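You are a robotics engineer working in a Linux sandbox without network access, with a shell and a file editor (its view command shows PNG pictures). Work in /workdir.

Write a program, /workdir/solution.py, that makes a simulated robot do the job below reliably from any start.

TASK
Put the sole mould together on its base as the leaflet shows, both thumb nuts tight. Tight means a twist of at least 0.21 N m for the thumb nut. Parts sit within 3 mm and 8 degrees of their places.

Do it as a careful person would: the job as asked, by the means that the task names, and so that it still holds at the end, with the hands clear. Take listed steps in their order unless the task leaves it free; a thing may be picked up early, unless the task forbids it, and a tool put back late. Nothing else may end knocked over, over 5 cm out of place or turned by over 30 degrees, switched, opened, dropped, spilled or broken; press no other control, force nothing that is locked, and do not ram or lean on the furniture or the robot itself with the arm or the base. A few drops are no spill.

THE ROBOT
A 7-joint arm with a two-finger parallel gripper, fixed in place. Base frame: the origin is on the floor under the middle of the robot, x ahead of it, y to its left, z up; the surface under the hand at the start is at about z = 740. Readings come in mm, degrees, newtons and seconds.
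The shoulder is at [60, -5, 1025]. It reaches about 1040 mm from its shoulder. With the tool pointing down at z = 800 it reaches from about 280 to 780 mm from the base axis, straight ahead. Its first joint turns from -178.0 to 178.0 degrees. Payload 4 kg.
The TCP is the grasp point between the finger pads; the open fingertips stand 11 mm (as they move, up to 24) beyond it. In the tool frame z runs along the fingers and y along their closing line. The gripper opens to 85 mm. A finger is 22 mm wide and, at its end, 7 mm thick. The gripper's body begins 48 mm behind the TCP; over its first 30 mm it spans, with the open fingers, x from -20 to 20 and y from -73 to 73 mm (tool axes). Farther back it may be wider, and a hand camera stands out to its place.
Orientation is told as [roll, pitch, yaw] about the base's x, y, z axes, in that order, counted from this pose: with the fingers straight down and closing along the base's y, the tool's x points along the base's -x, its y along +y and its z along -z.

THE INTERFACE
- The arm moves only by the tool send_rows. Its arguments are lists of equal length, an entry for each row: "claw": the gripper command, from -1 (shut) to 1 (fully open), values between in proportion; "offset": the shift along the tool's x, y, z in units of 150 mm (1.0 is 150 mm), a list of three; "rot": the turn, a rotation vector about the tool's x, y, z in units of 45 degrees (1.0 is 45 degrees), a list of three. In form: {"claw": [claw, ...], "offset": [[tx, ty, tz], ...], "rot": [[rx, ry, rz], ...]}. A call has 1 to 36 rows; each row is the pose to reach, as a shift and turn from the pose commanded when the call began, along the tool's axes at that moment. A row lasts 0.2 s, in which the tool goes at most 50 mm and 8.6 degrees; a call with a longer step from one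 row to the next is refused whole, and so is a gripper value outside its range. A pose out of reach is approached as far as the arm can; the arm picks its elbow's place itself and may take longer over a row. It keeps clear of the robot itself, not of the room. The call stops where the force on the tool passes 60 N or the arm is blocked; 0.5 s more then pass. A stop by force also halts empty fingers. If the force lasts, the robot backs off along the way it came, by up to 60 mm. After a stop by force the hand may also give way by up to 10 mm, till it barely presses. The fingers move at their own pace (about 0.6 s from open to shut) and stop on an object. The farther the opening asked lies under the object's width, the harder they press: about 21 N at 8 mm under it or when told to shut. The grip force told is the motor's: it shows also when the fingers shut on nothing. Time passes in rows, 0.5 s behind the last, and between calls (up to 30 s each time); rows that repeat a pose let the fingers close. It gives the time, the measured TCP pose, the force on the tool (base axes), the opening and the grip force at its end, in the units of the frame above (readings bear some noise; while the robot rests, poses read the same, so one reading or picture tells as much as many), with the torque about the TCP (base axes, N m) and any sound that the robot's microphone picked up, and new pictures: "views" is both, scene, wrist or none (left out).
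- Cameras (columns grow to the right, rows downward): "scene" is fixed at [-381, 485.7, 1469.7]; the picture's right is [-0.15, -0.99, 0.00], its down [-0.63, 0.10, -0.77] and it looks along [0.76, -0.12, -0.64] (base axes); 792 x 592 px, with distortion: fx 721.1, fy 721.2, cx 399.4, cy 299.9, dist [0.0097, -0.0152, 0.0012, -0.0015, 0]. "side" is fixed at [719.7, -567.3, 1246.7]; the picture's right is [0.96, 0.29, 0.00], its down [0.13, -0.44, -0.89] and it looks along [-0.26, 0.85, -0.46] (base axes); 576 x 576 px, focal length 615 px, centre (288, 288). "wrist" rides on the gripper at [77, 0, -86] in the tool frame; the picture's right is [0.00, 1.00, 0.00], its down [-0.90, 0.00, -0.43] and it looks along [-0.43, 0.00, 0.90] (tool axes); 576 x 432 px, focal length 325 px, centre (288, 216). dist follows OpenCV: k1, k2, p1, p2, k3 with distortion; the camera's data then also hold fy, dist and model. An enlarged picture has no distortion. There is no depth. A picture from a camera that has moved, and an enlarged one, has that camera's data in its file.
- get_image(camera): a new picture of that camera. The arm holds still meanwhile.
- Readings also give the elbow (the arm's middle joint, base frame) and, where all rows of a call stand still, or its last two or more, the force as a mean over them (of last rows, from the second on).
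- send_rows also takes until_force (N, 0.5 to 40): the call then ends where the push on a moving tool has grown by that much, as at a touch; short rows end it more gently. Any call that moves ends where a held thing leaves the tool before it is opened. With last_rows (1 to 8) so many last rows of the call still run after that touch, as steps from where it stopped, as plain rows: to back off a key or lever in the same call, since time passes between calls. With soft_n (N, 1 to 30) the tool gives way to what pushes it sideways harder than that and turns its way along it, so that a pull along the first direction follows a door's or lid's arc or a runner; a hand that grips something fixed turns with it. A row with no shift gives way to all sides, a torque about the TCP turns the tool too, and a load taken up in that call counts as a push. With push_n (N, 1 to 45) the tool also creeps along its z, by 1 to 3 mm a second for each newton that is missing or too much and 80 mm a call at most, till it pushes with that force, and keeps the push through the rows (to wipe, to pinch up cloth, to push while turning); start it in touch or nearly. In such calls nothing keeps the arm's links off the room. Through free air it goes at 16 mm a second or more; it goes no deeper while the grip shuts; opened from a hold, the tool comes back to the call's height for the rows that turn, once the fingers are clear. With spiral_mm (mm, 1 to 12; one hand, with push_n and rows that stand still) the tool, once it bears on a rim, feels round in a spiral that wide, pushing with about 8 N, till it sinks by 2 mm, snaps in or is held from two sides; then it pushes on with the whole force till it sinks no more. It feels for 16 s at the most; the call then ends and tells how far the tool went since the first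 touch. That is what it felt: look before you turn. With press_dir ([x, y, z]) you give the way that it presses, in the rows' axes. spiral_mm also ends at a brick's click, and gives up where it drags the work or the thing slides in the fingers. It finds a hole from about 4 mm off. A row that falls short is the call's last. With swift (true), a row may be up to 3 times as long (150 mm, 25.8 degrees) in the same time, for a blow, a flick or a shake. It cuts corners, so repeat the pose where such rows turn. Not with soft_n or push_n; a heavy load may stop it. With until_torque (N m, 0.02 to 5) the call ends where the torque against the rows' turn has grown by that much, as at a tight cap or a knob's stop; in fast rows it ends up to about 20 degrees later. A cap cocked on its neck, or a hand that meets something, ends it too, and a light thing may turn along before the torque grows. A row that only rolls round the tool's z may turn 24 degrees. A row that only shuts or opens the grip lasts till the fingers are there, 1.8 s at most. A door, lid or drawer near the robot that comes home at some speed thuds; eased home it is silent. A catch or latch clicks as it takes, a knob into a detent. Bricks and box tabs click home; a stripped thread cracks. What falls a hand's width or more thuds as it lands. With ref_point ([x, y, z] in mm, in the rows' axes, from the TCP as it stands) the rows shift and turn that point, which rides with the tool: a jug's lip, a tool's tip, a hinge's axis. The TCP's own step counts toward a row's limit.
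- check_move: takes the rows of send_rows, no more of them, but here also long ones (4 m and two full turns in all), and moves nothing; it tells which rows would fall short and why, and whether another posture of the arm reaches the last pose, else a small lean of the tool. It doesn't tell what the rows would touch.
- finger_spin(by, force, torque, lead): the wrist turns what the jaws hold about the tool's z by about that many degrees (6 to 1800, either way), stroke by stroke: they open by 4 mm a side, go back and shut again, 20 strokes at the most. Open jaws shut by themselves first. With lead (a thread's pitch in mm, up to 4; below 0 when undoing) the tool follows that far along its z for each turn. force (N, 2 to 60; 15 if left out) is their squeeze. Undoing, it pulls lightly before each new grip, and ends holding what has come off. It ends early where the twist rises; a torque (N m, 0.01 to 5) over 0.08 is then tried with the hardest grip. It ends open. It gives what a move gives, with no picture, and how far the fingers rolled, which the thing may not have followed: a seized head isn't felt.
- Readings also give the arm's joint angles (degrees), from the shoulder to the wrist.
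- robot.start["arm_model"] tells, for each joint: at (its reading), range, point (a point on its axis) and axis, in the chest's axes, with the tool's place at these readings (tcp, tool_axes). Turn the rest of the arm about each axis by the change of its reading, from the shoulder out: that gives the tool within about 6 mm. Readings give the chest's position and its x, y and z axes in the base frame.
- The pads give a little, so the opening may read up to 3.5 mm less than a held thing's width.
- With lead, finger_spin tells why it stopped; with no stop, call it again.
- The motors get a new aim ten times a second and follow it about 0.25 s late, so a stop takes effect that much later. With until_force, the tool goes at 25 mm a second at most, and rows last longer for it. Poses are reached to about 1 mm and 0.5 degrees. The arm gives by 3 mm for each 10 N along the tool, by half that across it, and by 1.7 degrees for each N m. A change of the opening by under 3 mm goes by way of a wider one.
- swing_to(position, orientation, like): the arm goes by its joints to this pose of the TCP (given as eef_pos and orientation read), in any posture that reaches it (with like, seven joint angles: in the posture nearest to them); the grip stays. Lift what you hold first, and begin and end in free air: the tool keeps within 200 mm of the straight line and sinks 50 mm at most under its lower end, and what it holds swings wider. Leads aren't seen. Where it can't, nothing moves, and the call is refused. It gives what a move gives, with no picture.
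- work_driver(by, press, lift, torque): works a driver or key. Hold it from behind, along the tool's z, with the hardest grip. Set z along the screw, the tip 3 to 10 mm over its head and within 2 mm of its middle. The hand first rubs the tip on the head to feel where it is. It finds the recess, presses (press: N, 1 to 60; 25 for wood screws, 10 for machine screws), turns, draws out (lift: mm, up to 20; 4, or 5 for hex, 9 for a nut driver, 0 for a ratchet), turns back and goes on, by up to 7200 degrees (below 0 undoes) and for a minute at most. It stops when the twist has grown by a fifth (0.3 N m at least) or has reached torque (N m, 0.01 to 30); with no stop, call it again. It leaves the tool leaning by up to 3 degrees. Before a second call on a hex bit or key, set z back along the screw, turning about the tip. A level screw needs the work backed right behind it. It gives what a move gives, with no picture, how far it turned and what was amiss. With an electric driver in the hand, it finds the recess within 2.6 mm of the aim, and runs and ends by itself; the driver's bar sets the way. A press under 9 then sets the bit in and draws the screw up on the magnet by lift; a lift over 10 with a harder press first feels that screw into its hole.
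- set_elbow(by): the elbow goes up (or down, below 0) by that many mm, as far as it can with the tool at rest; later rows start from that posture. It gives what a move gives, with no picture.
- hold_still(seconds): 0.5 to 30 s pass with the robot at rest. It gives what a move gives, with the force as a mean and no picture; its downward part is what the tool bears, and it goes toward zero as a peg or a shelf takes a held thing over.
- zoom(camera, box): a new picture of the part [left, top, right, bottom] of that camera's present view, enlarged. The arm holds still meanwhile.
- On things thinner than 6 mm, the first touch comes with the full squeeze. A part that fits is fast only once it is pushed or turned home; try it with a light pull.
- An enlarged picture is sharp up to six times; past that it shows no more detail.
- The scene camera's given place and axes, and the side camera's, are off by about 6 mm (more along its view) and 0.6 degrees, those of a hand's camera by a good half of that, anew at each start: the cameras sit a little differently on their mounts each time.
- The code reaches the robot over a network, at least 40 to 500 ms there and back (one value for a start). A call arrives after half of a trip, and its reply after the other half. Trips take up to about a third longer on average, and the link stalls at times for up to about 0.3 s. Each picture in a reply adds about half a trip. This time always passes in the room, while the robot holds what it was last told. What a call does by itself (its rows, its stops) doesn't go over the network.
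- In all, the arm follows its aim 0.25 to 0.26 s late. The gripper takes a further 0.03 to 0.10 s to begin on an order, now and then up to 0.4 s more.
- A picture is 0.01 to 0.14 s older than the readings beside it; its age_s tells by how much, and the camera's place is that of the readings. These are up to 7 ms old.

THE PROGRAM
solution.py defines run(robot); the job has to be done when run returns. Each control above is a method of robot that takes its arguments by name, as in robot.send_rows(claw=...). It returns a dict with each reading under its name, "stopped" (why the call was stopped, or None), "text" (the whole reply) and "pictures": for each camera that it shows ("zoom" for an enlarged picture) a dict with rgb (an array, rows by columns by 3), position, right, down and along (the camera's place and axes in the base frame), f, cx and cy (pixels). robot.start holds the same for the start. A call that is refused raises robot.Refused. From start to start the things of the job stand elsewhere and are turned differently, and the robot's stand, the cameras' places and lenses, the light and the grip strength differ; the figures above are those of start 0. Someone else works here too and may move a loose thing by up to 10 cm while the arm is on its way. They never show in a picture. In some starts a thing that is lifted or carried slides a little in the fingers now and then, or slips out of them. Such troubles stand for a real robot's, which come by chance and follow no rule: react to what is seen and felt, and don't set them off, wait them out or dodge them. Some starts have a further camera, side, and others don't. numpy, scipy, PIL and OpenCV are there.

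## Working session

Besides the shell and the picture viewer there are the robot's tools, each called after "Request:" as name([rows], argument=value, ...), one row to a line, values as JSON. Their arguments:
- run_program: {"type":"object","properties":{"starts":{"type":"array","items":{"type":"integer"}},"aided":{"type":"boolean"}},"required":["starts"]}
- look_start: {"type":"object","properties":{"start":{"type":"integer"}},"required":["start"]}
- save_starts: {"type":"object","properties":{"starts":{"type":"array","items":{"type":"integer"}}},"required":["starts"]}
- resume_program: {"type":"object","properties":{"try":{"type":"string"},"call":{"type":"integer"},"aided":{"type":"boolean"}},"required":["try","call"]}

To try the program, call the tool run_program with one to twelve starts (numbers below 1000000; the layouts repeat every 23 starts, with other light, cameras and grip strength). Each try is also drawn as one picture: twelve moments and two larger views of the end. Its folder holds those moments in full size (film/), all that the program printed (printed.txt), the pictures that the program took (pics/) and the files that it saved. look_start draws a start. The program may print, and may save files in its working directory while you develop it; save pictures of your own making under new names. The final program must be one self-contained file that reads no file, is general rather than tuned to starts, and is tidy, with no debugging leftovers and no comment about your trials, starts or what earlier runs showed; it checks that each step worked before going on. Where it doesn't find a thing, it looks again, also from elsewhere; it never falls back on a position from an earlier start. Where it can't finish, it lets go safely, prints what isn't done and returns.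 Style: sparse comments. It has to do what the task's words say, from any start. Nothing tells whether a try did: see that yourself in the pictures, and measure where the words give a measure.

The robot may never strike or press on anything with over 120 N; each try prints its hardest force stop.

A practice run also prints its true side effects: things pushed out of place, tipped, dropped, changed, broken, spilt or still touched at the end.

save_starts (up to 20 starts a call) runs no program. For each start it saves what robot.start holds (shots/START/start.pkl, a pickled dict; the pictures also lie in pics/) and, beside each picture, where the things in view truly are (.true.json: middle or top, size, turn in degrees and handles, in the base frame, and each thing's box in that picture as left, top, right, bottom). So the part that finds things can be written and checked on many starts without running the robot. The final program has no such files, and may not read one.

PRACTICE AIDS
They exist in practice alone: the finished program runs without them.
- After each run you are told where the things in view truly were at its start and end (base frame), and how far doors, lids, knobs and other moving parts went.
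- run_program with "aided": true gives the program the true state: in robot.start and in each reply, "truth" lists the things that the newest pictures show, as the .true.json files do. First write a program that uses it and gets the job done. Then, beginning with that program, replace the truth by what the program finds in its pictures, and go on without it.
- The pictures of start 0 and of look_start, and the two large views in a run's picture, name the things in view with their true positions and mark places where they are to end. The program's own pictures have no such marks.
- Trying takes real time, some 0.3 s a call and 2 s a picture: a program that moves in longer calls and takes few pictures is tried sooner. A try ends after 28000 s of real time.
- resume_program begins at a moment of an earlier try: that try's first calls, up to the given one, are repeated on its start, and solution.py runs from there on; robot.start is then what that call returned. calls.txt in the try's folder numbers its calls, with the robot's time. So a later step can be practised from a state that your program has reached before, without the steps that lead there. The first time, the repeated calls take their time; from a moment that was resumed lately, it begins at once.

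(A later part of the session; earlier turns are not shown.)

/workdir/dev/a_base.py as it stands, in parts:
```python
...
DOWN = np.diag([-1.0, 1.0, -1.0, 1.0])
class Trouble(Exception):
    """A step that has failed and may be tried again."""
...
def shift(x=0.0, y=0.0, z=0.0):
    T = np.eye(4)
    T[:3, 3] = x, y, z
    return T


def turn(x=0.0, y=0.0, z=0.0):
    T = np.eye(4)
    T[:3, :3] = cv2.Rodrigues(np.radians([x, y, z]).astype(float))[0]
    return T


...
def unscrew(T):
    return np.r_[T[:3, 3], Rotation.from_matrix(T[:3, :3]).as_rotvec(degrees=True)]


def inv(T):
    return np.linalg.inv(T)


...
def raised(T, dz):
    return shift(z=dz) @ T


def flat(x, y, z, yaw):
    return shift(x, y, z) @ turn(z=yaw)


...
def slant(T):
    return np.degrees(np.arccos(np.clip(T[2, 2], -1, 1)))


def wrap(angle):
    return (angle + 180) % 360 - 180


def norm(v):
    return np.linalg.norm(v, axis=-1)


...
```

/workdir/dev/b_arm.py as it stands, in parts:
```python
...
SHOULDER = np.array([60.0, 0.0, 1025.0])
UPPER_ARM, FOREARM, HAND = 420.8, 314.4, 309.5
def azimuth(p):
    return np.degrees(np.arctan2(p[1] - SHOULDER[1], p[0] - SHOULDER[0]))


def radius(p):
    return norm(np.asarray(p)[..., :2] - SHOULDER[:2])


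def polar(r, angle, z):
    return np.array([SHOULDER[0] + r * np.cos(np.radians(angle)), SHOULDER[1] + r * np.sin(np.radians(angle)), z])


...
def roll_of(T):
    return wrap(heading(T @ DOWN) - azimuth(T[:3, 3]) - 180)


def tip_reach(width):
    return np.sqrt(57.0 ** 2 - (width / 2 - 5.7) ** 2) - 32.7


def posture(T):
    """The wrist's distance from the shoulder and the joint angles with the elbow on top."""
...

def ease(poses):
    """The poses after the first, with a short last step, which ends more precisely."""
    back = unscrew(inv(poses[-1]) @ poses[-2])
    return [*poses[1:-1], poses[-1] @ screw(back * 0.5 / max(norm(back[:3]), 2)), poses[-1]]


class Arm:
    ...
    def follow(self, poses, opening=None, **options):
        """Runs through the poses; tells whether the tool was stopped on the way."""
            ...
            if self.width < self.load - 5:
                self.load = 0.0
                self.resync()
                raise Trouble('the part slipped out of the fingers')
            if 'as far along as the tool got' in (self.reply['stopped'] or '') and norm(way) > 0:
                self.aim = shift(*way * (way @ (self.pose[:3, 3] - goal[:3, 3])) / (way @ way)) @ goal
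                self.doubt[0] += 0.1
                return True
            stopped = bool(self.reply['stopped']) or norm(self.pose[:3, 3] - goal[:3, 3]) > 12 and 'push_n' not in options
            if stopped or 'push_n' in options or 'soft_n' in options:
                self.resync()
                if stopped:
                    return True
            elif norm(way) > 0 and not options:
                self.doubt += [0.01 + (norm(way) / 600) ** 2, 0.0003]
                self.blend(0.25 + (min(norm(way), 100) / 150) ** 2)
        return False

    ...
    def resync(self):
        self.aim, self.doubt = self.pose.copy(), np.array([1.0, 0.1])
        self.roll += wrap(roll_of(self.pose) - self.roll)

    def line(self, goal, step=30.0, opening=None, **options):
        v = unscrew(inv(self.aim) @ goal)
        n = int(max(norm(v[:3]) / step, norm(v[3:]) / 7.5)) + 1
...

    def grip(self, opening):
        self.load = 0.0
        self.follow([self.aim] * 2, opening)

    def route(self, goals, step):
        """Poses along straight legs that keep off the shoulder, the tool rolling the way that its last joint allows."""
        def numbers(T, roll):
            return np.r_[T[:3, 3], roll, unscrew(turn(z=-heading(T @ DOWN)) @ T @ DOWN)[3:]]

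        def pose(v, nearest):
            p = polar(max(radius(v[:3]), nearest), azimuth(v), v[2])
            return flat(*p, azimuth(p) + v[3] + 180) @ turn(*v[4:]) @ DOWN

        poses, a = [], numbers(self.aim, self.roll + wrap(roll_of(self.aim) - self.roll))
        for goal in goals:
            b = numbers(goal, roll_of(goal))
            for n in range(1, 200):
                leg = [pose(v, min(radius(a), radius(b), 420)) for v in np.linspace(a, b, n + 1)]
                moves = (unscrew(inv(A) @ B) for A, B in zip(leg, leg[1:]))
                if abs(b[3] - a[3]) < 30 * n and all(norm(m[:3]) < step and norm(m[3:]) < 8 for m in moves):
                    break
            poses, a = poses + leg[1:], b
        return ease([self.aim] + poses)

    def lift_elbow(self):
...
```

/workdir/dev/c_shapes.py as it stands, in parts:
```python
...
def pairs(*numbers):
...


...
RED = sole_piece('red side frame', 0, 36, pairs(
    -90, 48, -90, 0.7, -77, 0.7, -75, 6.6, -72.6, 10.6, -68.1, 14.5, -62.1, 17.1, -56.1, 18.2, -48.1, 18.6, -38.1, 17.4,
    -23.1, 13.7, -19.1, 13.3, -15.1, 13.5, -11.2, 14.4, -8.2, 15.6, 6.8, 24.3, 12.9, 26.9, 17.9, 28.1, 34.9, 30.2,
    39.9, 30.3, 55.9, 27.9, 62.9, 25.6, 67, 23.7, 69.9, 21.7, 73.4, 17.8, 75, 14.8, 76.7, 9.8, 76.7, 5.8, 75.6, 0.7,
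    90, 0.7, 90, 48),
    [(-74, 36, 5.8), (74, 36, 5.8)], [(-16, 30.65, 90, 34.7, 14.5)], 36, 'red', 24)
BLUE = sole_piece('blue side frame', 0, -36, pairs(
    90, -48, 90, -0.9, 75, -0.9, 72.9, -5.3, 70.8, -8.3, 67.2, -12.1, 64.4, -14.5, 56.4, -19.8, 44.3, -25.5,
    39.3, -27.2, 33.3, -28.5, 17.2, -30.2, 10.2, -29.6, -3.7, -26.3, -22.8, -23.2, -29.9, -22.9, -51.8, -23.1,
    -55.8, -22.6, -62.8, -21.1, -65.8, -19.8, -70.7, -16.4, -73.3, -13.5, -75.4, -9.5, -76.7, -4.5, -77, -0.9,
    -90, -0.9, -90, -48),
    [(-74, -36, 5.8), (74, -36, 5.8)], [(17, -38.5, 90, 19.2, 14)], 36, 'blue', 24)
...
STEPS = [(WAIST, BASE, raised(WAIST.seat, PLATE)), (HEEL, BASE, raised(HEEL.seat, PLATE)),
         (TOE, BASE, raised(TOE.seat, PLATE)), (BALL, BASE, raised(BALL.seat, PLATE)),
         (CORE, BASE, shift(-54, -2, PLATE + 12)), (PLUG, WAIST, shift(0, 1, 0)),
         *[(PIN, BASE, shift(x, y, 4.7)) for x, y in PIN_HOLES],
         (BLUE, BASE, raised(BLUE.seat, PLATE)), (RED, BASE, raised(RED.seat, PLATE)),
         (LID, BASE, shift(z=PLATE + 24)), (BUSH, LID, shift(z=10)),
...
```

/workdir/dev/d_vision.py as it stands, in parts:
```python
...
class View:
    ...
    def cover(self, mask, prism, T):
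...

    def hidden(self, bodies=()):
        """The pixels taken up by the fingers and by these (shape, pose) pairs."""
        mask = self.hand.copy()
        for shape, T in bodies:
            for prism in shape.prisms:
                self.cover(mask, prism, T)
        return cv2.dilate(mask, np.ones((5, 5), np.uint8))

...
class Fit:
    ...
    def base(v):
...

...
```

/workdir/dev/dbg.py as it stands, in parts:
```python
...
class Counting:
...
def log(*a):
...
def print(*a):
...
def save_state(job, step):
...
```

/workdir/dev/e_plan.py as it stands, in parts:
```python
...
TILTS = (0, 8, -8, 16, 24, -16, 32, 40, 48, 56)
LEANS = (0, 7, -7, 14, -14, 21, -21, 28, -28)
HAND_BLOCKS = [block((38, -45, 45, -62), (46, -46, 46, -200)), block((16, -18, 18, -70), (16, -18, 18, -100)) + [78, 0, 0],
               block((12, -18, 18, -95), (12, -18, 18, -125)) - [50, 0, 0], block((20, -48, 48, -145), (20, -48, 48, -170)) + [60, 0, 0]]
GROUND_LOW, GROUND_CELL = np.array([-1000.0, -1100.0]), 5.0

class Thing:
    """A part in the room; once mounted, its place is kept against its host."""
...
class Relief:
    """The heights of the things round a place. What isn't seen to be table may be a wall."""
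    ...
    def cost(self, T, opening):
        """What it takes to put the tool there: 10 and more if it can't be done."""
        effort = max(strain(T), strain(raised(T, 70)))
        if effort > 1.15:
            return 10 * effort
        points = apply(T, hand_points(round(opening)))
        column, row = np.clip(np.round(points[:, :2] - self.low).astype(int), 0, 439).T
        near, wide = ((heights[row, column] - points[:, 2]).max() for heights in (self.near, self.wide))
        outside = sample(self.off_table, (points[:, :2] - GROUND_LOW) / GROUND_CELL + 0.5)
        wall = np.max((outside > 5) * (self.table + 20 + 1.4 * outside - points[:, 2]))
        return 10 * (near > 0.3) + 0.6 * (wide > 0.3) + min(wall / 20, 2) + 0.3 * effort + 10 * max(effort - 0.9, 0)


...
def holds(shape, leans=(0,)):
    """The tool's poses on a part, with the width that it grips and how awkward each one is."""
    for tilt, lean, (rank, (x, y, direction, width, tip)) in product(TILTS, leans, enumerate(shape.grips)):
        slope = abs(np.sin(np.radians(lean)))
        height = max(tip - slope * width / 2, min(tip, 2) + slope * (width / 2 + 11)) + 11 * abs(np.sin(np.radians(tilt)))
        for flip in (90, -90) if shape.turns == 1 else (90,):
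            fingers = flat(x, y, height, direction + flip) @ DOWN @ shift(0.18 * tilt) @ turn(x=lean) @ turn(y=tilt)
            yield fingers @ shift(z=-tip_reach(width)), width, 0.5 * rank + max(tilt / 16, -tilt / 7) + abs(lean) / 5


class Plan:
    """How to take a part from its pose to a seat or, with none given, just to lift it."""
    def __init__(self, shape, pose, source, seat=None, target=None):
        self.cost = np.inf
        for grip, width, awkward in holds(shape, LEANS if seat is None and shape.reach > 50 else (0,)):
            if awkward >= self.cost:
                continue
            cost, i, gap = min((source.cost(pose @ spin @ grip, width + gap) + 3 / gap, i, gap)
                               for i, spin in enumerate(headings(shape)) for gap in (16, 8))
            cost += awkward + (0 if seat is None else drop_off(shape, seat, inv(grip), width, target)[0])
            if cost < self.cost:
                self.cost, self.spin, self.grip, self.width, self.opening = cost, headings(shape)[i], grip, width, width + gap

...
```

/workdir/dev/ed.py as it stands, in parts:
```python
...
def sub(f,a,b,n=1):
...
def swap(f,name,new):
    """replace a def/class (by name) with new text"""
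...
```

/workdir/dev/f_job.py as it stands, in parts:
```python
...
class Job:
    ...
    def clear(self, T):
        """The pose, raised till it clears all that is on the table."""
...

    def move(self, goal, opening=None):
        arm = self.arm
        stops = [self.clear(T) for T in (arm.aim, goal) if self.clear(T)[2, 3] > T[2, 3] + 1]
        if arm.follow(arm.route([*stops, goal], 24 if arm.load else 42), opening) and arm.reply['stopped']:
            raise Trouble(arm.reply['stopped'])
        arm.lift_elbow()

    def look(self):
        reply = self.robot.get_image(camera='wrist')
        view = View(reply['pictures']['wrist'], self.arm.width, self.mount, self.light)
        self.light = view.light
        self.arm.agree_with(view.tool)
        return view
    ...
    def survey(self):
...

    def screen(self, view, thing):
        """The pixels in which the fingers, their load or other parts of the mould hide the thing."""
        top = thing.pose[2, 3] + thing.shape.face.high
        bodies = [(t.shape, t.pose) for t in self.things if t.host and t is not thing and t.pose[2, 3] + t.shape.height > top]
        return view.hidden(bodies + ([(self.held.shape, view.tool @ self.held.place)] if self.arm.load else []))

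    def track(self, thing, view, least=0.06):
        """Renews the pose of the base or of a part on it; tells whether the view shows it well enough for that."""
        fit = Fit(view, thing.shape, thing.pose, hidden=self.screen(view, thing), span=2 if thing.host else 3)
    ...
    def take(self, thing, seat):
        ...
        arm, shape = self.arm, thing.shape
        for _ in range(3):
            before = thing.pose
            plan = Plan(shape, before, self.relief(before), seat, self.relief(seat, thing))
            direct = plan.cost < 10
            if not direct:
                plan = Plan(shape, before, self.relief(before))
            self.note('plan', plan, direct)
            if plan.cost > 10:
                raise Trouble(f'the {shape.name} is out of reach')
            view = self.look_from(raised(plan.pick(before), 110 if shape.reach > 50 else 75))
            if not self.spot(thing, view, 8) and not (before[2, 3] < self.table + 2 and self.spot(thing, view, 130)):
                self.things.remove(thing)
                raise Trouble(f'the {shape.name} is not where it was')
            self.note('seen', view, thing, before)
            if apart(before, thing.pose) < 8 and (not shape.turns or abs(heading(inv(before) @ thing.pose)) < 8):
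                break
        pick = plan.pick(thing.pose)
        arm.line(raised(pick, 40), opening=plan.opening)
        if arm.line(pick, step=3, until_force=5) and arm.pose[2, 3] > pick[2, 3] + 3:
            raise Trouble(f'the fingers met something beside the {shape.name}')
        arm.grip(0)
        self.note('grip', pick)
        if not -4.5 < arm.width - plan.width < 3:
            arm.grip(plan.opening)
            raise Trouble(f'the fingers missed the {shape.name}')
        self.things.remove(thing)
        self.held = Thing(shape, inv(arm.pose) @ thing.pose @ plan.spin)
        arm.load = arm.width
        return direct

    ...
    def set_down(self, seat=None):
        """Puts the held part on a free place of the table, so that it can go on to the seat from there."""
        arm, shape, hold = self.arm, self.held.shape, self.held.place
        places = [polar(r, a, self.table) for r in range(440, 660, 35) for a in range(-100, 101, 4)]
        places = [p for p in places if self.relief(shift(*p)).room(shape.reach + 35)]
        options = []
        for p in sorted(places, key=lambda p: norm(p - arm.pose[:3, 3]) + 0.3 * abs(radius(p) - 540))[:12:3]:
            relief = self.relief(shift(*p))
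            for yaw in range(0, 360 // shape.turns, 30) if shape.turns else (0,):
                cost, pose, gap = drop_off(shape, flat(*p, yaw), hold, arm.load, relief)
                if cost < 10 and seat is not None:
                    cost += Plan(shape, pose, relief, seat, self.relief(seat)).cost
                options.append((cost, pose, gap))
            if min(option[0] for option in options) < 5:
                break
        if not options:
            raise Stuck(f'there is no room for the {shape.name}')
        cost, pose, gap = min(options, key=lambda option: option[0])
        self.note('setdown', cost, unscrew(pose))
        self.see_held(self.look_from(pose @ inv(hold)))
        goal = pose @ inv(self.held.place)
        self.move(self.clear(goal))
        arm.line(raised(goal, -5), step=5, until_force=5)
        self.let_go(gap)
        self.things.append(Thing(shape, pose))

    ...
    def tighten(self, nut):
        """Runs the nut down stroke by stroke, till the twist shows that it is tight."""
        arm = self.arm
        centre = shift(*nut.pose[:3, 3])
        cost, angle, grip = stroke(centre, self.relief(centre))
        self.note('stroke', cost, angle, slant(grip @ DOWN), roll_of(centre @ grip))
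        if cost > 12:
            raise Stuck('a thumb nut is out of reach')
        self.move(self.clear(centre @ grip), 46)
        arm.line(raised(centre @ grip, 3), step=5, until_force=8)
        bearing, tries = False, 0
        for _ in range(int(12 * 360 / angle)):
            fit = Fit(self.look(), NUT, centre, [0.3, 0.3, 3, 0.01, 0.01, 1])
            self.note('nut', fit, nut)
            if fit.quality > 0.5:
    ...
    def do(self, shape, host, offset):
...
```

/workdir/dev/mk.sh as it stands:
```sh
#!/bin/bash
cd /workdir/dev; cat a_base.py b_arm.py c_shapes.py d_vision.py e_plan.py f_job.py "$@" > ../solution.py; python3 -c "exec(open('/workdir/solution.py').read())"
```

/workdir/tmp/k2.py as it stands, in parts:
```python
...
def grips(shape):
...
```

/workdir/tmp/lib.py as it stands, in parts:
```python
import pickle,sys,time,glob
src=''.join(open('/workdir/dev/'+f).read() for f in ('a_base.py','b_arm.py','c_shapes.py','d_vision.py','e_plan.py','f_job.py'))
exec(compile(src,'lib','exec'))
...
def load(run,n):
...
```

```bash
cd /workdir/tmp; cat t8.py | head -40; ls ../shots/1 ../shots/1/pics; python3 -c "
import json;d=json.load(open('../shots/1/pics/000_scene.true.json'));print(json.dumps(d)[:900])"
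```

```text
from lib import *
SH={'mould base':[BASE],'heel insert':[HEEL],'waist insert':[WAIST],'ball insert':[BALL],'toe insert':[TOE],'heel core':[CORE],'size plug':[PLUG],'guide pin':[PIN],'side frame':[RED,BLUE],'mould lid':[LID],'sprue bush':[BUSH],'washer':[WASHER]}
class R: start=pickle.load(open('../shots/0/start.pkl','rb'))
for name in sys.argv[1:]:
    L=pickle.load(open(f'../runs/{name}/log.pkl','rb'))
    truth={(o['name'],*o['centre']):o for l in L for o in l['truth'] or []}
    t0=time.time(); j=Job(R()); V=[View(l['pic'],l['w'],np.eye(4)) for l in L]
    F=[f for v in V for f in find(v,BASE,740,ANY_HEIGHT)]
    if not F: print(name,'NO BASE'); continue
    f=max(F,key=lambda f:f.quality*f.seen); j.base=Thing(BASE,f.pose); j.things=[j.base]; j.table=f.pose[2,3]
    j.take_stock(V); out=[]
    for t in j.things:
        s=t.shape; c=apply(t.pose,[0,{RED:-12,BLUE:12}.get(s,0),0]); T=[o for o in truth.values() if s in SH[o['name']]]
        if T and s is not WASHER:
            o=min(T,key=lambda o:norm(c[:2]-o['centre'][:2])); d=norm(c[:2]-o['centre'][:2]); a=wrap((heading(t.pose)-o['yaw'])*s.turns)
            if d>12 or abs(a)>12: out.append(f'BAD {s.name} {d:.0f} {a:.0f}')
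    for s in (RACK,*{x[0] for x in STEPS}):
        if len(j.of(s))!=max(1,sum(x[0] is s for x in STEPS)): out.append(f'{s.name}:{len(j.of(s))}')
    print(name,round(time.time()-t0),f'z{j.table:.1f}',out,flush=True)
../shots/1:
pics
start.pkl

../shots/1/pics:
000_scene.json
000_scene.png
000_scene.true.json
000_side.json
000_side.png
000_side.true.json
000_wrist.json
000_wrist.png
000_wrist.true.json
{"time_s": 0.0, "things": [{"name": "mould base", "centre": [483.0, 538.0, 776.0], "size": [256.0, 124.0, 72.0], "yaw": -23.0, "tilt": 0, "foot_top_z": [740.0, 812.0], "box": [391, 237, 539, 362]}, {"name": "heel insert", "centre": [332.0, 474.0, 746.0], "size": [41.0, 39.0, 12.0], "yaw": 4.0, "tilt": 0, "foot_top_z": [740.0, 752.0], "box": [361, 284, 386, 307]}, {"name": "waist insert", "centre": [527.0, 142.0, 746.0], "size": [37.0, 47.0, 12.0], "yaw": -80.0, "tilt": 0, "foot_top_z": [740.0, 752.0], "box": [371, 488, 405, 522]}, {"name": "ball insert", "centre": [403.0, 379.0, 746.0], "size": [35.0, 57.0, 12.0], "yaw": -109.0, "tilt": 0, "foot_top_z": [740.0, 752.0], "box": [366, 331, 400, 366]}, {"name": "toe insert", "centre": [297.0, 384.0, 746.0], "size": [35.0, 54.0, 12.0], "yaw": 132.0, "tilt": 0, "foot_top_z": [740.0, 752.0], "box": [318, 315, 348, 337]}, {"name": "heel core", "
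```

```bash
cd /workdir/tmp; cat > q3.py <<'E'
from lib import *
import json
for n in range(20):
    T={}
    for f in glob.glob(f'../shots/{n}/pics/*.true.json'):
        for o in json.load(open(f))['things']: T[(o['name'],*o['centre'])]=o
    out=[]
    for o in T.values():
        if o['name'] in('side frame','mould lid','mould base'):
            p=np.array(o['centre']); out.append(f"{o['name'][-5:]} r{radius(p):.0f} off{abs(wrap(2*(o['yaw']-azimuth(p)-90))/2):.0f}")
    print(n,out, 'max other', max(round(radius(np.array(o['centre']))) for o in T.values() if o['name'] not in('side frame','mould lid','mould base')))
E
python3 q3.py
```

```text
0 [' base r519 off11', 'frame r524 off49', 'frame r744 off56', 'd lid r749 off44'] max other 714
1 [' base r684 off15', 'frame r668 off35', 'frame r810 off5', 'd lid r785 off71'] max other 634
2 [' base r630 off11', 'frame r517 off23', 'frame r733 off62', 'd lid r692 off20'] max other 707
3 [' base r633 off20', 'frame r457 off38', 'frame r690 off60', 'd lid r750 off46'] max other 781
4 [' base r515 off24', 'frame r484 off10', 'frame r653 off77', 'd lid r837 off29'] max other 738
5 [' base r547 off38', 'frame r460 off17', 'frame r688 off78', 'd lid r841 off31'] max other 733
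6 [' base r619 off13', 'frame r676 off39', 'frame r857 off70', 'd lid r782 off10'] max other 752
7 [' base r586 off31', 'frame r400 off5', 'frame r650 off39', 'd lid r858 off14'] max other 765
8 [' base r610 off24', 'frame r639 off80', 'frame r841 off65', 'd lid r824 off3'] max other 736
9 [' base r573 off86', 'frame r574 off54', 'frame r758 off57', 'd lid r679 off47'] max other 631
10 [' base r565 off4', 'frame r595 off9', 'frame r501 off29', 'd lid r755 off27'] max other 757
11 [' base r602 off87', 'frame r605 off19', 'frame r676 off18', 'd lid r742 off5'] max other 718
12 [' base r576 off16', 'frame r581 off73', 'frame r807 off53', 'd lid r722 off16'] max other 759
13 [' base r634 off48', 'frame r610 off38', 'frame r770 off14', 'd lid r727 off12'] max other 734
14 [' base r514 off12', 'frame r597 off46', 'frame r656 off8', 'd lid r691 off4'] max other 661
15 [' base r608 off3', 'frame r659 off63', 'frame r759 off17', 'd lid r782 off21'] max other 736
16 [' base r540 off21', 'frame r720 off38', 'frame r506 off12', 'd lid r798 off57'] max other 713
17 [' base r530 off23', 'frame r587 off36', 'frame r749 off82', 'd lid r773 off4'] max other 620
18 [' base r653 off20', 'frame r598 off25', 'frame r719 off17', 'd lid r775 off41'] max other 671
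19 [' base r689 off86', 'frame r775 off77', 'frame r771 off27', 'd lid r755 off11'] max other 812
```

```bash
cd /workdir/dev; cat > /tmp/edit1.py <<'E'
from ed import *
# keep routes within reach
sub('b_arm.py','''def ease(poses):''','''def within_reach(T):
    """The pose, drawn in till the arm can take it."""
    wrist = T[:3, 3] - HAND * T[:3, 2] - SHOULDER
    return shift(*wrist[:2] * min(0, np.sqrt(728 ** 2 - wrist[2] ** 2) / norm(wrist[:2]) - 1)) @ T


def ease(poses):''')
sub('b_arm.py',"return flat(*p, azimuth(p) + v[3] + 180) @ turn(*v[4:]) @ DOWN","return within_reach(flat(*p, azimuth(p) + v[3] + 180) @ turn(*v[4:]) @ DOWN)")
sub('d_vision.py','''    def hidden(self, bodies=()):
        """The pixels taken up by the fingers and by these (shape, pose) pairs."""
        mask = self.hand.copy()
        for shape, T in bodies:
            for prism in shape.prisms:
                self.cover(mask, prism, T)''','''    def hidden(self, bodies=(), above=0):
        """The pixels taken up by the fingers and by the pieces of these things that rise above a height."""
        mask = self.hand.copy()
        for body in bodies:
            for prism in body.shape.prisms:
                if body.pose[2, 3] + prism.high > above:
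                    self.cover(mask, prism, body.pose)''')
swap('f_job.py','screen','''
    def screen(self, view, thing):
        """The pixels in which the fingers, their load or other parts of the mould hide the thing."""
        bodies = [t for t in self.things if t.host and t is not thing]
        if self.arm.load:
            bodies.append(Thing(self.held.shape, view.tool @ self.held.place))
        return view.hidden(bodies, thing.pose[2, 3] + thing.shape.face.high)
''')
E
python3 /tmp/edit1.py; cat > e7.py <<'E'
def run(robot):
    job = Job(robot); arm = job.arm
    np.set_printoptions(precision=1, suppress=True, linewidth=220)
    def frame(r=None):
        r = r or robot.get_image(camera='scene')
        return max((o for o in r['truth'] if o['name'] == 'side frame'), key=lambda o: radius(np.array(o['centre'])))
    for lean, low, flip in ((21, 5.9, 90), (21, 5.9, -90), (21, 2, 90), (21, 2, -90), (28, 2, 90), (14, 4, 90), (14, 8, -90)):
        o = frame(); pose = flat(*o['centre'][:2], 740, o['yaw']) @ shift(y=11.65)
        x, y, direction, width, tip = RED.grips[0]
        slope = np.sin(np.radians(lean))
        cands = [pose @ flat(x, y, low + slope * width / 2, direction + flip) @ DOWN @ turn(x=l) @ shift(z=-tip_reach(width)) for l in (lean, -lean)]
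        pick = min(cands, key=lambda T: posture(T)[0])
        print('try', lean, low, flip, o['centre'], o['yaw'], 'span', posture(pick)[0], roll_of(pick))
        if posture(pick)[0] > 730: continue
        try:
            job.move(raised(pick, 70), width + 18)
            arm.line(raised(pick, 40))
            arm.line(pick, step=3, until_force=5)
            print('  down', arm.pose[:3, 3] - pick[:3, 3], arm.force)
            for op in (width + 8, width + 3, width - 2, 0):
                arm.grip(op); o = frame()
                print('  grip', op, arm.width, arm.reply['grip_force'], arm.pose[:3, 3] - pick[:3, 3], arm.force, o['centre'], o['yaw'], o['tilt'])
            robot.get_image(camera='wrist')
            inward = polar(-12, azimuth(pick[:3, 3]), 0) - polar(0, 0, 0)
            arm.line(shift(*inward) @ raised(pick, 30)); o = frame()
            print('  up', arm.width, arm.force, o['centre'], o['yaw'], o['tilt'])
            arm.line(shift(*inward) @ raised(pick, -5), step=5, until_force=5)
            arm.grip(width + 18); arm.line(raised(arm.aim, 70))
        except Trouble as t: print(t)
E
./mk.sh e7.py
```

```text
Traceback (most recent call last):
  File "/tmp/edit1.py", line 1, in <module>
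    from ed import *
ModuleNotFoundError: No module named 'ed'
```

Request:
run_program(starts=[1,24,47], aided=true)

```text
start 1: the program crashed; ended at 28 s after 21 calls; force stops 0; side effects: none; picture: runs/019_start1/film.png
truly, at the start (base frame, mm): mould base middle [483.0, 538.0, 776.0], turned -23.0 degrees; heel insert middle [332.0, 474.0, 746.0], turned 4.0 degrees; waist insert middle [527.0, 142.0, 746.0], turned -80.0 degrees; ball insert middle [403.0, 379.0, 746.0], turned -109.0 degrees; toe insert middle [297.0, 384.0, 746.0], turned 132.0 degrees; heel core middle [190.0, 494.0, 744.0], turned -69.0 degrees; size plug middle [236.0, 443.0, 750.0], turned 62.0 degrees; guide pin middle [559.0, 312.0, 769.0], turned -47.0 degrees; guide pin middle [593.0, 275.0, 769.0], turned -47.0 degrees; guide pin middle [627.0, 238.0, 769.0], turned -47.0 degrees; guide pin middle [661.0, 202.0, 769.0], turned -47.0 degrees; side frame middle [205.0, 652.0, 752.0], turned -48.0 degrees; side frame middle [297.0, 775.0, 752.0], turned 168.0 degrees; mould lid middle [773.0, 328.0, 752.0], turned -136.0 degrees; sprue bush middle [419.0, 240.0, 753.0], turned 129.0 degrees; washer middle [539.0, 259.0, 769.0], turned -47.0 degrees
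truly, at the end (base frame, mm): mould base middle [483.0, 538.0, 776.0], turned -23.0 degrees; heel insert middle [332.0, 474.0, 746.0], turned 4.0 degrees; waist insert middle [527.0, 142.0, 746.0], turned -80.0 degrees; ball insert middle [403.0, 379.0, 746.0], turned -109.0 degrees; toe insert middle [297.0, 384.0, 746.0], turned 132.0 degrees; heel core middle [190.0, 494.0, 744.0], turned -69.0 degrees; size plug middle [236.0, 443.0, 750.0], turned 62.0 degrees; guide pin middle [559.0, 312.0, 769.0], turned -47.0 degrees; guide pin middle [593.0, 275.0, 769.0], turned -47.0 degrees; guide pin middle [627.0, 238.0, 769.0], turned -47.0 degrees; guide pin middle [661.0, 202.0, 769.0], turned -47.0 degrees; side frame middle [205.0, 652.0, 752.0], turned -48.0 degrees; side frame middle [293.0, 764.0, 752.0], turned 167.0 degrees; mould lid middle [773.0, 328.0, 752.0], turned -136.0 degrees; sprue bush middle [419.0, 240.0, 753.0], turned 129.0 degrees; washer middle [539.0, 259.0, 769.0], turned -47.0 degrees
try 21 5.9 90 [297.0, 775.0, 752.0] 168.0 span 688.3651082831973 96.2405603508015
  down [-1.   1.4 -0.3] [ 0.2 -0.2  0. ]
  grip 42.7 42.8 0.1 [-1.   1.4 -0.3] [ 0.5 -0.3  0.2] [297.0, 775.0, 752.0] 168.0 0
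  grip 37.7 38.4 0.7 [-1.   1.3 -0.2] [-0.7 -1.1  0.4] [297.0, 775.0, 752.0] 168.0 0
  grip 32.7 38.4 27.0 [-1.   1.2  0.1] [ 0.2 -1.2  1. ] [297.0, 775.0, 752.0] 168.0 0
  grip 0 38.4 27.4 [-1.   1.2  0.2] [ 0.1 -0.1  0.6] [297.0, 775.0, 752.0] 168.0 0
  up 36.6 [-0.6 -0.2 -3.4] [294.0, 763.0, 780.0] 168.0 7
try 21 5.9 -90 [293.0, 764.0, 752.0] 167.0 span 676.1493060314789 -84.8018291184466
Traceback (most recent call last):
  File "solution.py", line 1217, in run
    job.move(raised(pick, 70), width + 18)
    ~~~~~~~~^^^^^^^^^^^^^^^^^^^^^^^^^^^^^^
  File "solution.py", line 819, in move
    if arm.follow(arm.route([*stops, goal], 24 if arm.load else 42), opening) and arm.reply['stopped']:
       ~~~~~~~~~~^^^^^^^^^^^^^^^^^^^^^^^^^^^^^^^^^^^^^^^^^^^^^^^^^^^^^^^^^^^^
  File "solution.py", line 166, in follow
    self.read(self.robot.send_rows(claw=[self.opening / 42.5 - 1] * count, offset=(steps[:, :3] / 150).tolist(),
              ~~~~~~~~~~~~~~~~~~~~^^^^^^^^^^^^^^^^^^^^^^^^^^^^^^^^^^^^^^^^^^^^^^^^^^^^^^^^^^^^^^^^^^^^^^^^^^^^^^
Refused: row 1 steps farther than a row can; nothing moved

start 24: the program crashed; ended at 25 s after 21 calls; force stops 0; side effects: none; picture: runs/019_start24/film.png
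truly, at the start (base frame, mm): mould base middle [483.0, 538.0, 776.0], turned -23.0 degrees; heel insert middle [332.0, 474.0, 746.0], turned 4.0 degrees; waist insert middle [527.0, 142.0, 746.0], turned -80.0 degrees; ball insert middle [403.0, 379.0, 746.0], turned -109.0 degrees; toe insert middle [297.0, 384.0, 746.0], turned 132.0 degrees; heel core middle [190.0, 494.0, 744.0], turned -69.0 degrees; size plug middle [236.0, 443.0, 750.0], turned 62.0 degrees; guide pin middle [559.0, 312.0, 769.0], turned -47.0 degrees; guide pin middle [593.0, 275.0, 769.0], turned -47.0 degrees; guide pin middle [627.0, 238.0, 769.0], turned -47.0 degrees; guide pin middle [661.0, 202.0, 769.0], turned -47.0 degrees; side frame middle [205.0, 652.0, 752.0], turned -48.0 degrees; side frame middle [297.0, 775.0, 752.0], turned 168.0 degrees; mould lid middle [773.0, 328.0, 752.0], turned -136.0 degrees; sprue bush middle [419.0, 240.0, 753.0], turned 129.0 degrees; washer middle [539.0, 259.0, 769.0], turned -47.0 degrees
truly, at the end (base frame, mm): mould base middle [483.0, 538.0, 776.0], turned -23.0 degrees; heel insert middle [332.0, 474.0, 746.0], turned 4.0 degrees; waist insert middle [527.0, 142.0, 746.0], turned -80.0 degrees; ball insert middle [403.0, 379.0, 746.0], turned -109.0 degrees; toe insert middle [297.0, 384.0, 746.0], turned 132.0 degrees; heel core middle [190.0, 494.0, 744.0], turned -69.0 degrees; size plug middle [236.0, 443.0, 750.0], turned 62.0 degrees; guide pin middle [559.0, 312.0, 769.0], turned -47.0 degrees; guide pin middle [593.0, 275.0, 769.0], turned -47.0 degrees; guide pin middle [627.0, 238.0, 769.0], turned -47.0 degrees; guide pin middle [661.0, 202.0, 769.0], turned -47.0 degrees; side frame middle [205.0, 652.0, 752.0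], turned -48.0 degrees; side frame middle [293.0, 762.0, 752.0], turned 168.0 degrees; mould lid middle [773.0, 328.0, 752.0], turned -136.0 degrees; sprue bush middle [419.0, 240.0, 753.0], turned 129.0 degrees; washer middle [539.0, 259.0, 769.0], turned -47.0 degrees
try 21 5.9 90 [297.0, 775.0, 752.0] 168.0 span 688.3651082831973 96.2405603508015
  down [-0.1 -0.7  0.5] [ 0.9 -0.2 -0.1]
  grip 42.7 42.9 0.1 [-0.2 -0.7  0.6] [-0.1  0.7 -0.2] [297.0, 775.0, 752.0] 168.0 0
  grip 37.7 38.4 0.4 [ 0.3 -0.3  1.1] [0.6 1.3 1.5] [297.0, 774.0, 752.0] 167.0 0
  grip 32.7 37.3 19.2 [-0.  -0.8  1.7] [0.  1.8 2.6] [296.0, 774.0, 752.0] 167.0 1
  grip 0 37.3 34.2 [-0.  -0.8  1.7] [0.6 1.3 2. ] [296.0, 774.0, 752.0] 167.0 1
  up 37.2 [ 0.2  0.3 -2.8] [292.0, 763.0, 780.0] 168.0 2
try 21 5.9 -90 [293.0, 762.0, 752.0] 168.0 span 674.794067328404 -83.73969813305334
Traceback (most recent call last):
  File "solution.py", line 1217, in run
    job.move(raised(pick, 70), width + 18)
    ~~~~~~~~^^^^^^^^^^^^^^^^^^^^^^^^^^^^^^
  File "solution.py", line 819, in move
    if arm.follow(arm.route([*stops, goal], 24 if arm.load else 42), opening) and arm.reply['stopped']:
       ~~~~~~~~~~^^^^^^^^^^^^^^^^^^^^^^^^^^^^^^^^^^^^^^^^^^^^^^^^^^^^^^^^^^^^
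  File "solution.py", line 166, in follow
    self.read(self.robot.send_rows(claw=[self.opening / 42.5 - 1] * count, offset=(steps[:, :3] / 150).tolist(),
              ~~~~~~~~~~~~~~~~~~~~^^^^^^^^^^^^^^^^^^^^^^^^^^^^^^^^^^^^^^^^^^^^^^^^^^^^^^^^^^^^^^^^^^^^^^^^^^^^^^
Refused: row 1 steps farther than a row can; nothing moved

start 47: the program crashed; ended at 35 s after 21 calls; force stops 0; side effects: none; picture: runs/019_start47/film.png
truly, at the start (base frame, mm): mould base middle [483.0, 538.0, 776.0], turned -23.0 degrees; heel insert middle [332.0, 474.0, 746.0], turned 4.0 degrees; waist insert middle [527.0, 142.0, 746.0], turned -80.0 degrees; ball insert middle [403.0, 379.0, 746.0], turned -109.0 degrees; toe insert middle [297.0, 384.0, 746.0], turned 132.0 degrees; heel core middle [190.0, 494.0, 744.0], turned -69.0 degrees; size plug middle [236.0, 443.0, 750.0], turned 62.0 degrees; guide pin middle [559.0, 312.0, 769.0], turned -47.0 degrees; guide pin middle [593.0, 275.0, 769.0], turned -47.0 degrees; guide pin middle [627.0, 238.0, 769.0], turned -47.0 degrees; guide pin middle [661.0, 202.0, 769.0], turned -47.0 degrees; side frame middle [205.0, 652.0, 752.0], turned -48.0 degrees; side frame middle [296.0, 775.0, 752.0], turned 168.0 degrees; mould lid middle [773.0, 328.0, 752.0], turned -136.0 degrees; sprue bush middle [419.0, 240.0, 753.0], turned 129.0 degrees; washer middle [539.0, 259.0, 769.0], turned -47.0 degrees
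truly, at the end (base frame, mm): mould base middle [483.0, 538.0, 776.0], turned -23.0 degrees; heel insert middle [332.0, 474.0, 746.0], turned 4.0 degrees; waist insert middle [527.0, 142.0, 746.0], turned -80.0 degrees; ball insert middle [403.0, 379.0, 746.0], turned -109.0 degrees; toe insert middle [297.0, 384.0, 746.0], turned 132.0 degrees; heel core middle [190.0, 494.0, 744.0], turned -69.0 degrees; size plug middle [236.0, 443.0, 750.0], turned 62.0 degrees; guide pin middle [559.0, 312.0, 769.0], turned -47.0 degrees; guide pin middle [593.0, 275.0, 769.0], turned -47.0 degrees; guide pin middle [627.0, 238.0, 769.0], turned -47.0 degrees; guide pin middle [661.0, 202.0, 769.0], turned -47.0 degrees; side frame middle [205.0, 652.0, 752.0], turned -48.0 degrees; side frame middle [293.0, 763.0, 752.0], turned 167.0 degrees; mould lid middle [773.0, 328.0, 752.0], turned -136.0 degrees; sprue bush middle [419.0, 240.0, 753.0], turned 129.0 degrees; washer middle [539.0, 259.0, 769.0], turned -47.0 degrees
try 21 5.9 90 [296.0, 775.0, 752.0] 168.0 span 688.0366299063933 96.17229845129225
  down [ 0.2 -0.3  0.9] [ 0.8 -0.3  0.3]
  grip 42.7 43.0 0.1 [ 0.2 -0.3  0.7] [-0.4 -0.6  0.5] [296.0, 775.0, 752.0] 168.0 0
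  grip 37.7 38.4 0.8 [ 0.3 -0.   1.1] [-0.5  1.5  0.6] [296.0, 774.0, 752.0] 168.0 0
  grip 32.7 38.0 15.5 [0.3 0.1 1.1] [-0.2  0.2  3. ] [296.0, 774.0, 752.0] 167.0 0
  grip 0 37.7 30.2 [-0.  -0.1  1.6] [0.7 0.4 3.9] [296.0, 774.0, 752.0] 168.0 0
  up 35.8 [ 1.  -0.1 -2.9] [294.0, 764.0, 777.0] 166.0 11
try 21 5.9 -90 [293.0, 763.0, 752.0] 167.0 span 675.2056233533423 -84.77902106205217
Traceback (most recent call last):
  File "solution.py", line 1217, in run
    job.move(raised(pick, 70), width + 18)
    ~~~~~~~~^^^^^^^^^^^^^^^^^^^^^^^^^^^^^^
  File "solution.py", line 819, in move
    if arm.follow(arm.route([*stops, goal], 24 if arm.load else 42), opening) and arm.reply['stopped']:
       ~~~~~~~~~~^^^^^^^^^^^^^^^^^^^^^^^^^^^^^^^^^^^^^^^^^^^^^^^^^^^^^^^^^^^^
  File "solution.py", line 166, in follow
    self.read(self.robot.send_rows(claw=[self.opening / 42.5 - 1] * count, offset=(steps[:, :3] / 150).tolist(),
              ~~~~~~~~~~~~~~~~~~~~^^^^^^^^^^^^^^^^^^^^^^^^^^^^^^^^^^^^^^^^^^^^^^^^^^^^^^^^^^^^^^^^^^^^^^^^^^^^^^
Refused: row 1 steps farther than a row can; nothing moved
```

```bash
cd /workdir/dev; PYTHONPATH=. python3 /tmp/edit1.py; cat > /tmp/edit2.py <<'E'
from ed import *
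sub('b_arm.py','''            stopped = bool(self.reply['stopped']) or norm(self.pose[:3, 3] - goal[:3, 3]) > 12 and 'push_n' not in options
            if stopped or 'push_n' in options or 'soft_n' in options:
                self.resync()
                if stopped:
                    return True
            elif norm(way) > 0 and not options:''','''            error = unscrew(inv(goal) @ self.pose)
            if self.reply['stopped'] or 'out of reach' in self.reply['text'] or norm(error[:3]) > 12 or norm(error[3:]) > 6:
                self.resync()
                return True
            if norm(way) > 0 and not options:''')
sub('b_arm.py',"norm(m[3:]) < 8 for m in moves","norm(m[3:]) < 7.5 for m in moves")
swap('f_job.py','move','''
    def move(self, goal, opening=None):
        arm = self.arm
        for _ in range(3):
            stops = [self.clear(T) for T in (arm.aim, goal) if self.clear(T)[2, 3] > T[2, 3] + 1]
            short = arm.follow(arm.route([*stops, goal], 24 if arm.load else 42), opening)
            if arm.reply['stopped']:
                raise Trouble('the arm was stopped on its way')
            arm.lift_elbow()
            if not short:
                break
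''')
sub('e7.py',"((21, 5.9, 90), (21, 5.9, -90), (21, 2, 90), (21, 2, -90), (28, 2, 90), (14, 4, 90), (14, 8, -90))","((21, 8, 90), (21, 6.5, -90), (21, 3, 90), (21, 3, -90), (28, 3, 90), (14, 4, 90), (14, 8, -90))")
sub('e7.py',"(width + 8, width + 3, width - 2, 0)","(0,)")
sub('e7.py',"polar(-12,","polar(-3,")
sub('e7.py',"            print('  down', arm.pose[:3, 3] - pick[:3, 3], arm.force)\n","")
E
PYTHONPATH=. python3 /tmp/edit2.py; ./mk.sh e7.py
```

```text
(no output)
```

Request:
run_program(starts=[1,47], aided=true)

```text
start 1: the program ran to its end; ended at 108 s after 66 calls; force stops 0; side effects: none; picture: runs/020_start1/film.png
truly, at the start (base frame, mm): mould base middle [483.0, 538.0, 776.0], turned -23.0 degrees; heel insert middle [332.0, 474.0, 746.0], turned 4.0 degrees; waist insert middle [527.0, 142.0, 746.0], turned -80.0 degrees; ball insert middle [403.0, 379.0, 746.0], turned -109.0 degrees; toe insert middle [297.0, 384.0, 746.0], turned 132.0 degrees; heel core middle [190.0, 494.0, 744.0], turned -69.0 degrees; size plug middle [236.0, 443.0, 750.0], turned 62.0 degrees; guide pin middle [559.0, 312.0, 769.0], turned -47.0 degrees; guide pin middle [593.0, 275.0, 769.0], turned -47.0 degrees; guide pin middle [627.0, 238.0, 769.0], turned -47.0 degrees; guide pin middle [661.0, 202.0, 769.0], turned -47.0 degrees; side frame middle [205.0, 652.0, 752.0], turned -48.0 degrees; side frame middle [297.0, 775.0, 752.0], turned 168.0 degrees; mould lid middle [773.0, 328.0, 752.0], turned -136.0 degrees; sprue bush middle [419.0, 240.0, 753.0], turned 129.0 degrees; washer middle [539.0, 259.0, 769.0], turned -47.0 degrees
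truly, at the end (base frame, mm): mould base middle [483.0, 538.0, 776.0], turned -23.0 degrees; heel insert middle [332.0, 474.0, 746.0], turned 4.0 degrees; waist insert middle [527.0, 142.0, 746.0], turned -80.0 degrees; ball insert middle [403.0, 379.0, 746.0], turned -109.0 degrees; toe insert middle [297.0, 384.0, 746.0], turned 132.0 degrees; heel core middle [190.0, 494.0, 744.0], turned -69.0 degrees; size plug middle [236.0, 443.0, 750.0], turned 62.0 degrees; guide pin middle [559.0, 312.0, 769.0], turned -47.0 degrees; guide pin middle [593.0, 275.0, 769.0], turned -47.0 degrees; guide pin middle [627.0, 238.0, 769.0], turned -47.0 degrees; guide pin middle [661.0, 202.0, 769.0], turned -47.0 degrees; side frame middle [205.0, 652.0, 752.0], turned -48.0 degrees; side frame middle [304.0, 793.0, 752.0], turned 167.0 degrees; mould lid middle [773.0, 328.0, 752.0], turned -136.0 degrees; sprue bush middle [419.0, 240.0, 753.0], turned 129.0 degrees; washer middle [539.0, 259.0, 769.0], turned -47.0 degrees
try 21 8 90 [297.0, 775.0, 752.0] 168.0 span 688.4830796808932 96.2405603508015
  grip 0 37.2 28.4 [-0.9  0.8  0.4] [0.7 0.2 0.3] [297.0, 775.0, 752.0] 168.0 0
  up 36.5 [-0.1  0.  -3.8] [295.0, 772.0, 781.0] 168.0 3
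try 21 6.5 -90 [297.0, 772.0, 752.0] 168.0 span 685.5709214306672 -83.69173344815808
  grip 0 37.6 28.9 [0.1 0.2 1.8] [-0.7  1.2  1.9] [296.0, 772.0, 753.0] 168.0 1
  up 37.2 [-1.   0.3 -3.8] [296.0, 769.0, 780.0] 168.0 3
try 21 3 90 [296.0, 769.0, 752.0] 168.0 span 682.2268782465306 96.30776040427645
  grip 0 38.2 28.5 [-0.6  1.3  2.2] [-0.2  1.3  2.6] [296.0, 769.0, 753.0] 168.0 2
  up 36.1 [-0.4  0.1 -2.7] [295.0, 766.0, 778.0] 168.0 10
try 21 3 -90 [296.0, 766.0, 752.0] 167.0 span 678.8635653619483 -84.64009065973411
  grip 0 38.3 29.1 [-0.3  0.9  2.7] [ 0.  -1.1  2.7] [296.0, 766.0, 753.0] 167.0 1
  up 36.4 [ 0.3 -0.2 -3.4] [295.0, 763.0, 778.0] 167.0 7
try 28 3 90 [295.0, 761.0, 752.0] 166.0 span 635.9409164908974 94.40330413426943
  grip 0 0.2 21.0 [ 0.7  1.1 12.7] [-0.1 -1.4  1.1] [301.0, 781.0, 752.0] 166.0 0
  up 0.2 [ 0.3 -0.1 -0.4] [301.0, 781.0, 752.0] 166.0 0
try 14 4 90 [304.0, 793.0, 752.0] 167.0 span 746.0385615171843 95.27855890385592
try 14 8 -90 [304.0, 793.0, 752.0] 167.0 span 746.2954185064399 -84.72144109614409

start 47: the program ran to its end; ended at 133 s after 66 calls; force stops 0; side effects: none; picture: runs/020_start47/film.png
truly, at the start (base frame, mm): mould base middle [483.0, 538.0, 776.0], turned -23.0 degrees; heel insert middle [332.0, 474.0, 746.0], turned 4.0 degrees; waist insert middle [527.0, 142.0, 746.0], turned -80.0 degrees; ball insert middle [403.0, 379.0, 746.0], turned -109.0 degrees; toe insert middle [297.0, 384.0, 746.0], turned 132.0 degrees; heel core middle [190.0, 494.0, 744.0], turned -69.0 degrees; size plug middle [236.0, 443.0, 750.0], turned 62.0 degrees; guide pin middle [559.0, 312.0, 769.0], turned -47.0 degrees; guide pin middle [593.0, 275.0, 769.0], turned -47.0 degrees; guide pin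 middle [627.0, 238.0, 769.0], turned -47.0 degrees; guide pin middle [661.0, 202.0, 769.0], turned -47.0 degrees; side frame middle [205.0, 652.0, 752.0], turned -48.0 degrees; side frame middle [296.0, 775.0, 752.0], turned 168.0 degrees; mould lid middle [773.0, 328.0, 752.0], turned -136.0 degrees; sprue bush middle [419.0, 240.0, 753.0], turned 129.0 degrees; washer middle [539.0, 259.0, 769.0], turned -47.0 degrees
truly, at the end (base frame, mm): mould base middle [483.0, 538.0, 776.0], turned -23.0 degrees; heel insert middle [332.0, 474.0, 746.0], turned 4.0 degrees; waist insert middle [527.0, 142.0, 746.0], turned -80.0 degrees; ball insert middle [403.0, 379.0, 746.0], turned -109.0 degrees; toe insert middle [297.0, 384.0, 746.0], turned 132.0 degrees; heel core middle [190.0, 494.0, 744.0], turned -69.0 degrees; size plug middle [236.0, 443.0, 750.0], turned 62.0 degrees; guide pin middle [559.0, 312.0, 769.0], turned -47.0 degrees; guide pin middle [593.0, 275.0, 769.0], turned -47.0 degrees; guide pin middle [627.0, 238.0, 769.0], turned -47.0 degrees; guide pin middle [661.0, 202.0, 769.0], turned -47.0 degrees; side frame middle [205.0, 652.0, 752.0], turned -48.0 degrees; side frame middle [310.0, 837.0, 752.0], turned 170.0 degrees; mould lid middle [773.0, 328.0, 752.0], turned -136.0 degrees; sprue bush middle [419.0, 240.0, 753.0], turned 129.0 degrees; washer middle [539.0, 259.0, 769.0], turned -47.0 degrees
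try 21 8 90 [296.0, 775.0, 752.0] 168.0 span 688.1546576156383 96.17229845129225
  grip 0 0.0 24.8 [0.8 1.3 9.6] [-1.1 -2.9  8.8] [301.0, 795.0, 752.0] 168.0 0
  up 0.0 [-0.2  0.2  0.2] [301.0, 795.0, 752.0] 168.0 0
try 21 6.5 -90 [304.0, 811.0, 752.0] 169.0 span 725.2182365120315 -83.06166131840217
  grip 0 37.6 30.4 [0.5 0.1 1.3] [0.5 0.8 2.6] [304.0, 810.0, 753.0] 169.0 1
  up 36.3 [-0.3  0.3 -2.7] [303.0, 808.0, 779.0] 169.0 6
try 21 3 90 [303.0, 807.0, 752.0] 169.0 span 720.9393653745801 96.95770597866732
  grip 0 38.3 30.8 [-0.4  0.6  3. ] [-0.3 -1.9  3.2] [302.0, 806.0, 753.0] 169.0 4
  up 36.2 [-0.3 -0.9 -2.4] [302.0, 804.0, 779.0] 169.0 12
try 21 3 -90 [303.0, 803.0, 752.0] 168.0 span 716.5997155817953 -83.97210264041034
  grip 0 38.5 30.3 [0.1 0.3 2.4] [-0.6 -0.1  3. ] [302.0, 802.0, 753.0] 168.0 2
  up 35.8 [-0.1 -0.3 -3.3] [302.0, 800.0, 778.0] 168.0 10
try 28 3 90 [302.0, 799.0, 752.0] 167.0 span 674.6672355455787 95.04787617076727
  grip 0 0.0 24.3 [ 1.   2.9 13. ] [ 0.  -0.6 12.1] [307.0, 820.0, 752.0] 167.0 0
  up 0.0 [-1.3  0.4 -0.4] [307.0, 819.0, 752.0] 167.0 0
try 14 4 90 [310.0, 837.0, 752.0] 170.0 span 790.9623720833229 97.77550143053679
try 14 8 -90 [310.0, 837.0, 752.0] 170.0 span 791.2046451233394 -82.2244985694632
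```

```bash
cd /workdir/dev; cat > /tmp/edit3.py <<'E'
from ed import *
sub('e_plan.py',"LEANS = (0, 7, -7, 14, -14, 21, -21, 28, -28)","LEANS = (0, 7, -7, 14, -14, 20, -20)")
sub('e_plan.py','''        slope = abs(np.sin(np.radians(lean)))
        height = max(tip - slope * width / 2, min(tip, 2) + slope * (width / 2 + 11)) + 11 * abs(np.sin(np.radians(tilt)))
''','''        height = (2 + abs(np.sin(np.radians(lean))) * (width / 2 + 6) if lean else tip) + 11 * abs(np.sin(np.radians(tilt)))
''')
sub('e_plan.py',"LEANS if seat is None and shape.reach > 50 else (0,)","LEANS if seat is None and shape in (RED, BLUE) else (0,)")
sub('e_plan.py',"abs(lean) / 5","abs(lean) / 3")
sub('f_job.py',"plan.width < 3:","plan.width < 5:")
E
PYTHONPATH=. python3 /tmp/edit3.py; cat > m1.py <<'E'
STATE = None
def run(robot):
    t0 = time.time()
    job = Job(Counting(robot))
    job.survey(); log('mount', unscrew(job.mount), 'base', unscrew(job.base.pose))
    bad = 0
    for k in range(18):
        save_state(job, k); log('==', k, STEPS[k][0].name, round(time.time() - t0))
        try:
            job.do(*STEPS[k])
        except (Stuck, Trouble, IndexError) as e:
            print('STUCK', k, e); bad += 1
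            if bad > 2 or job.arm.load: break
    print('end', round(time.time() - t0))
E
./mk.sh dbg.py m1.py; cd ../tmp; cat > q4.py <<'E'
from lib import *
off=np.zeros((441,421),np.float32)
for r in (740,770,790,810,830,850,870):
  for s in (RED,BLUE):
    p=polar(r,70,740); T=flat(*p,165); t=Thing(s,T)
    P=Plan(s,T,Relief([t],p,740,off)); print(r,s.name,round(P.cost,2),'lean',round(np.degrees(np.arcsin(P.grip[2,1]))),'slant',round(slant(P.grip@DOWN)),P.opening,round(posture(P.pick(T))[0]))
E
python3 q4.py
```

```text
740 red side frame 2.76 lean -7 slant 7 50.7 708
740 blue side frame 2.7 lean -7 slant 7 35.2 702
770 red side frame 5.0 lean -14 slant 14 50.7 698
770 blue side frame 5.43 lean -14 slant 16 35.2 691
790 red side frame 6.29 lean -14 slant 16 50.7 715
790 blue side frame 5.61 lean -14 slant 16 35.2 711
810 red side frame 7.05 lean -20 slant 20 50.7 705
810 blue side frame 6.99 lean -20 slant 20 35.2 698
830 red side frame 10.05 lean -20 slant 21 50.7 722
830 blue side frame 8.5 lean -20 slant 20 35.2 718
850 red side frame 24.53 lean -20 slant 21 50.7 742
850 blue side frame 23.01 lean -20 slant 20 35.2 738
870 red side frame 30.35 lean -20 slant 21 50.7 762
870 blue side frame 28.83 lean -20 slant 20 35.2 758
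```

```bash
cd /workdir/dev; cat > /tmp/edit4.py <<'E'
from ed import *
sub('e_plan.py','''10 and more if it can't be done."""''','''BARRED or more if it can't be done."""''')
sub('e_plan.py',"return 10 * effort","return BARRED * effort")
sub('e_plan.py',"return 10 * (near > 0.3)","return BARRED * (near > 0.3)")
sub('e_plan.py',"GROUND_LOW, GROUND_CELL =","BARRED = 100\nGROUND_LOW, GROUND_CELL =")
sub('f_job.py',"if plan.cost > 10:","if plan.cost > BARRED:")
sub('f_job.py',"if cost < 10 and seat","if cost < BARRED and seat")
sub('f_job.py',"if cost > 12:","if cost > BARRED:")
E
PYTHONPATH=. python3 /tmp/edit4.py; ./mk.sh dbg.py m1.py
```

```text
(no output)
```

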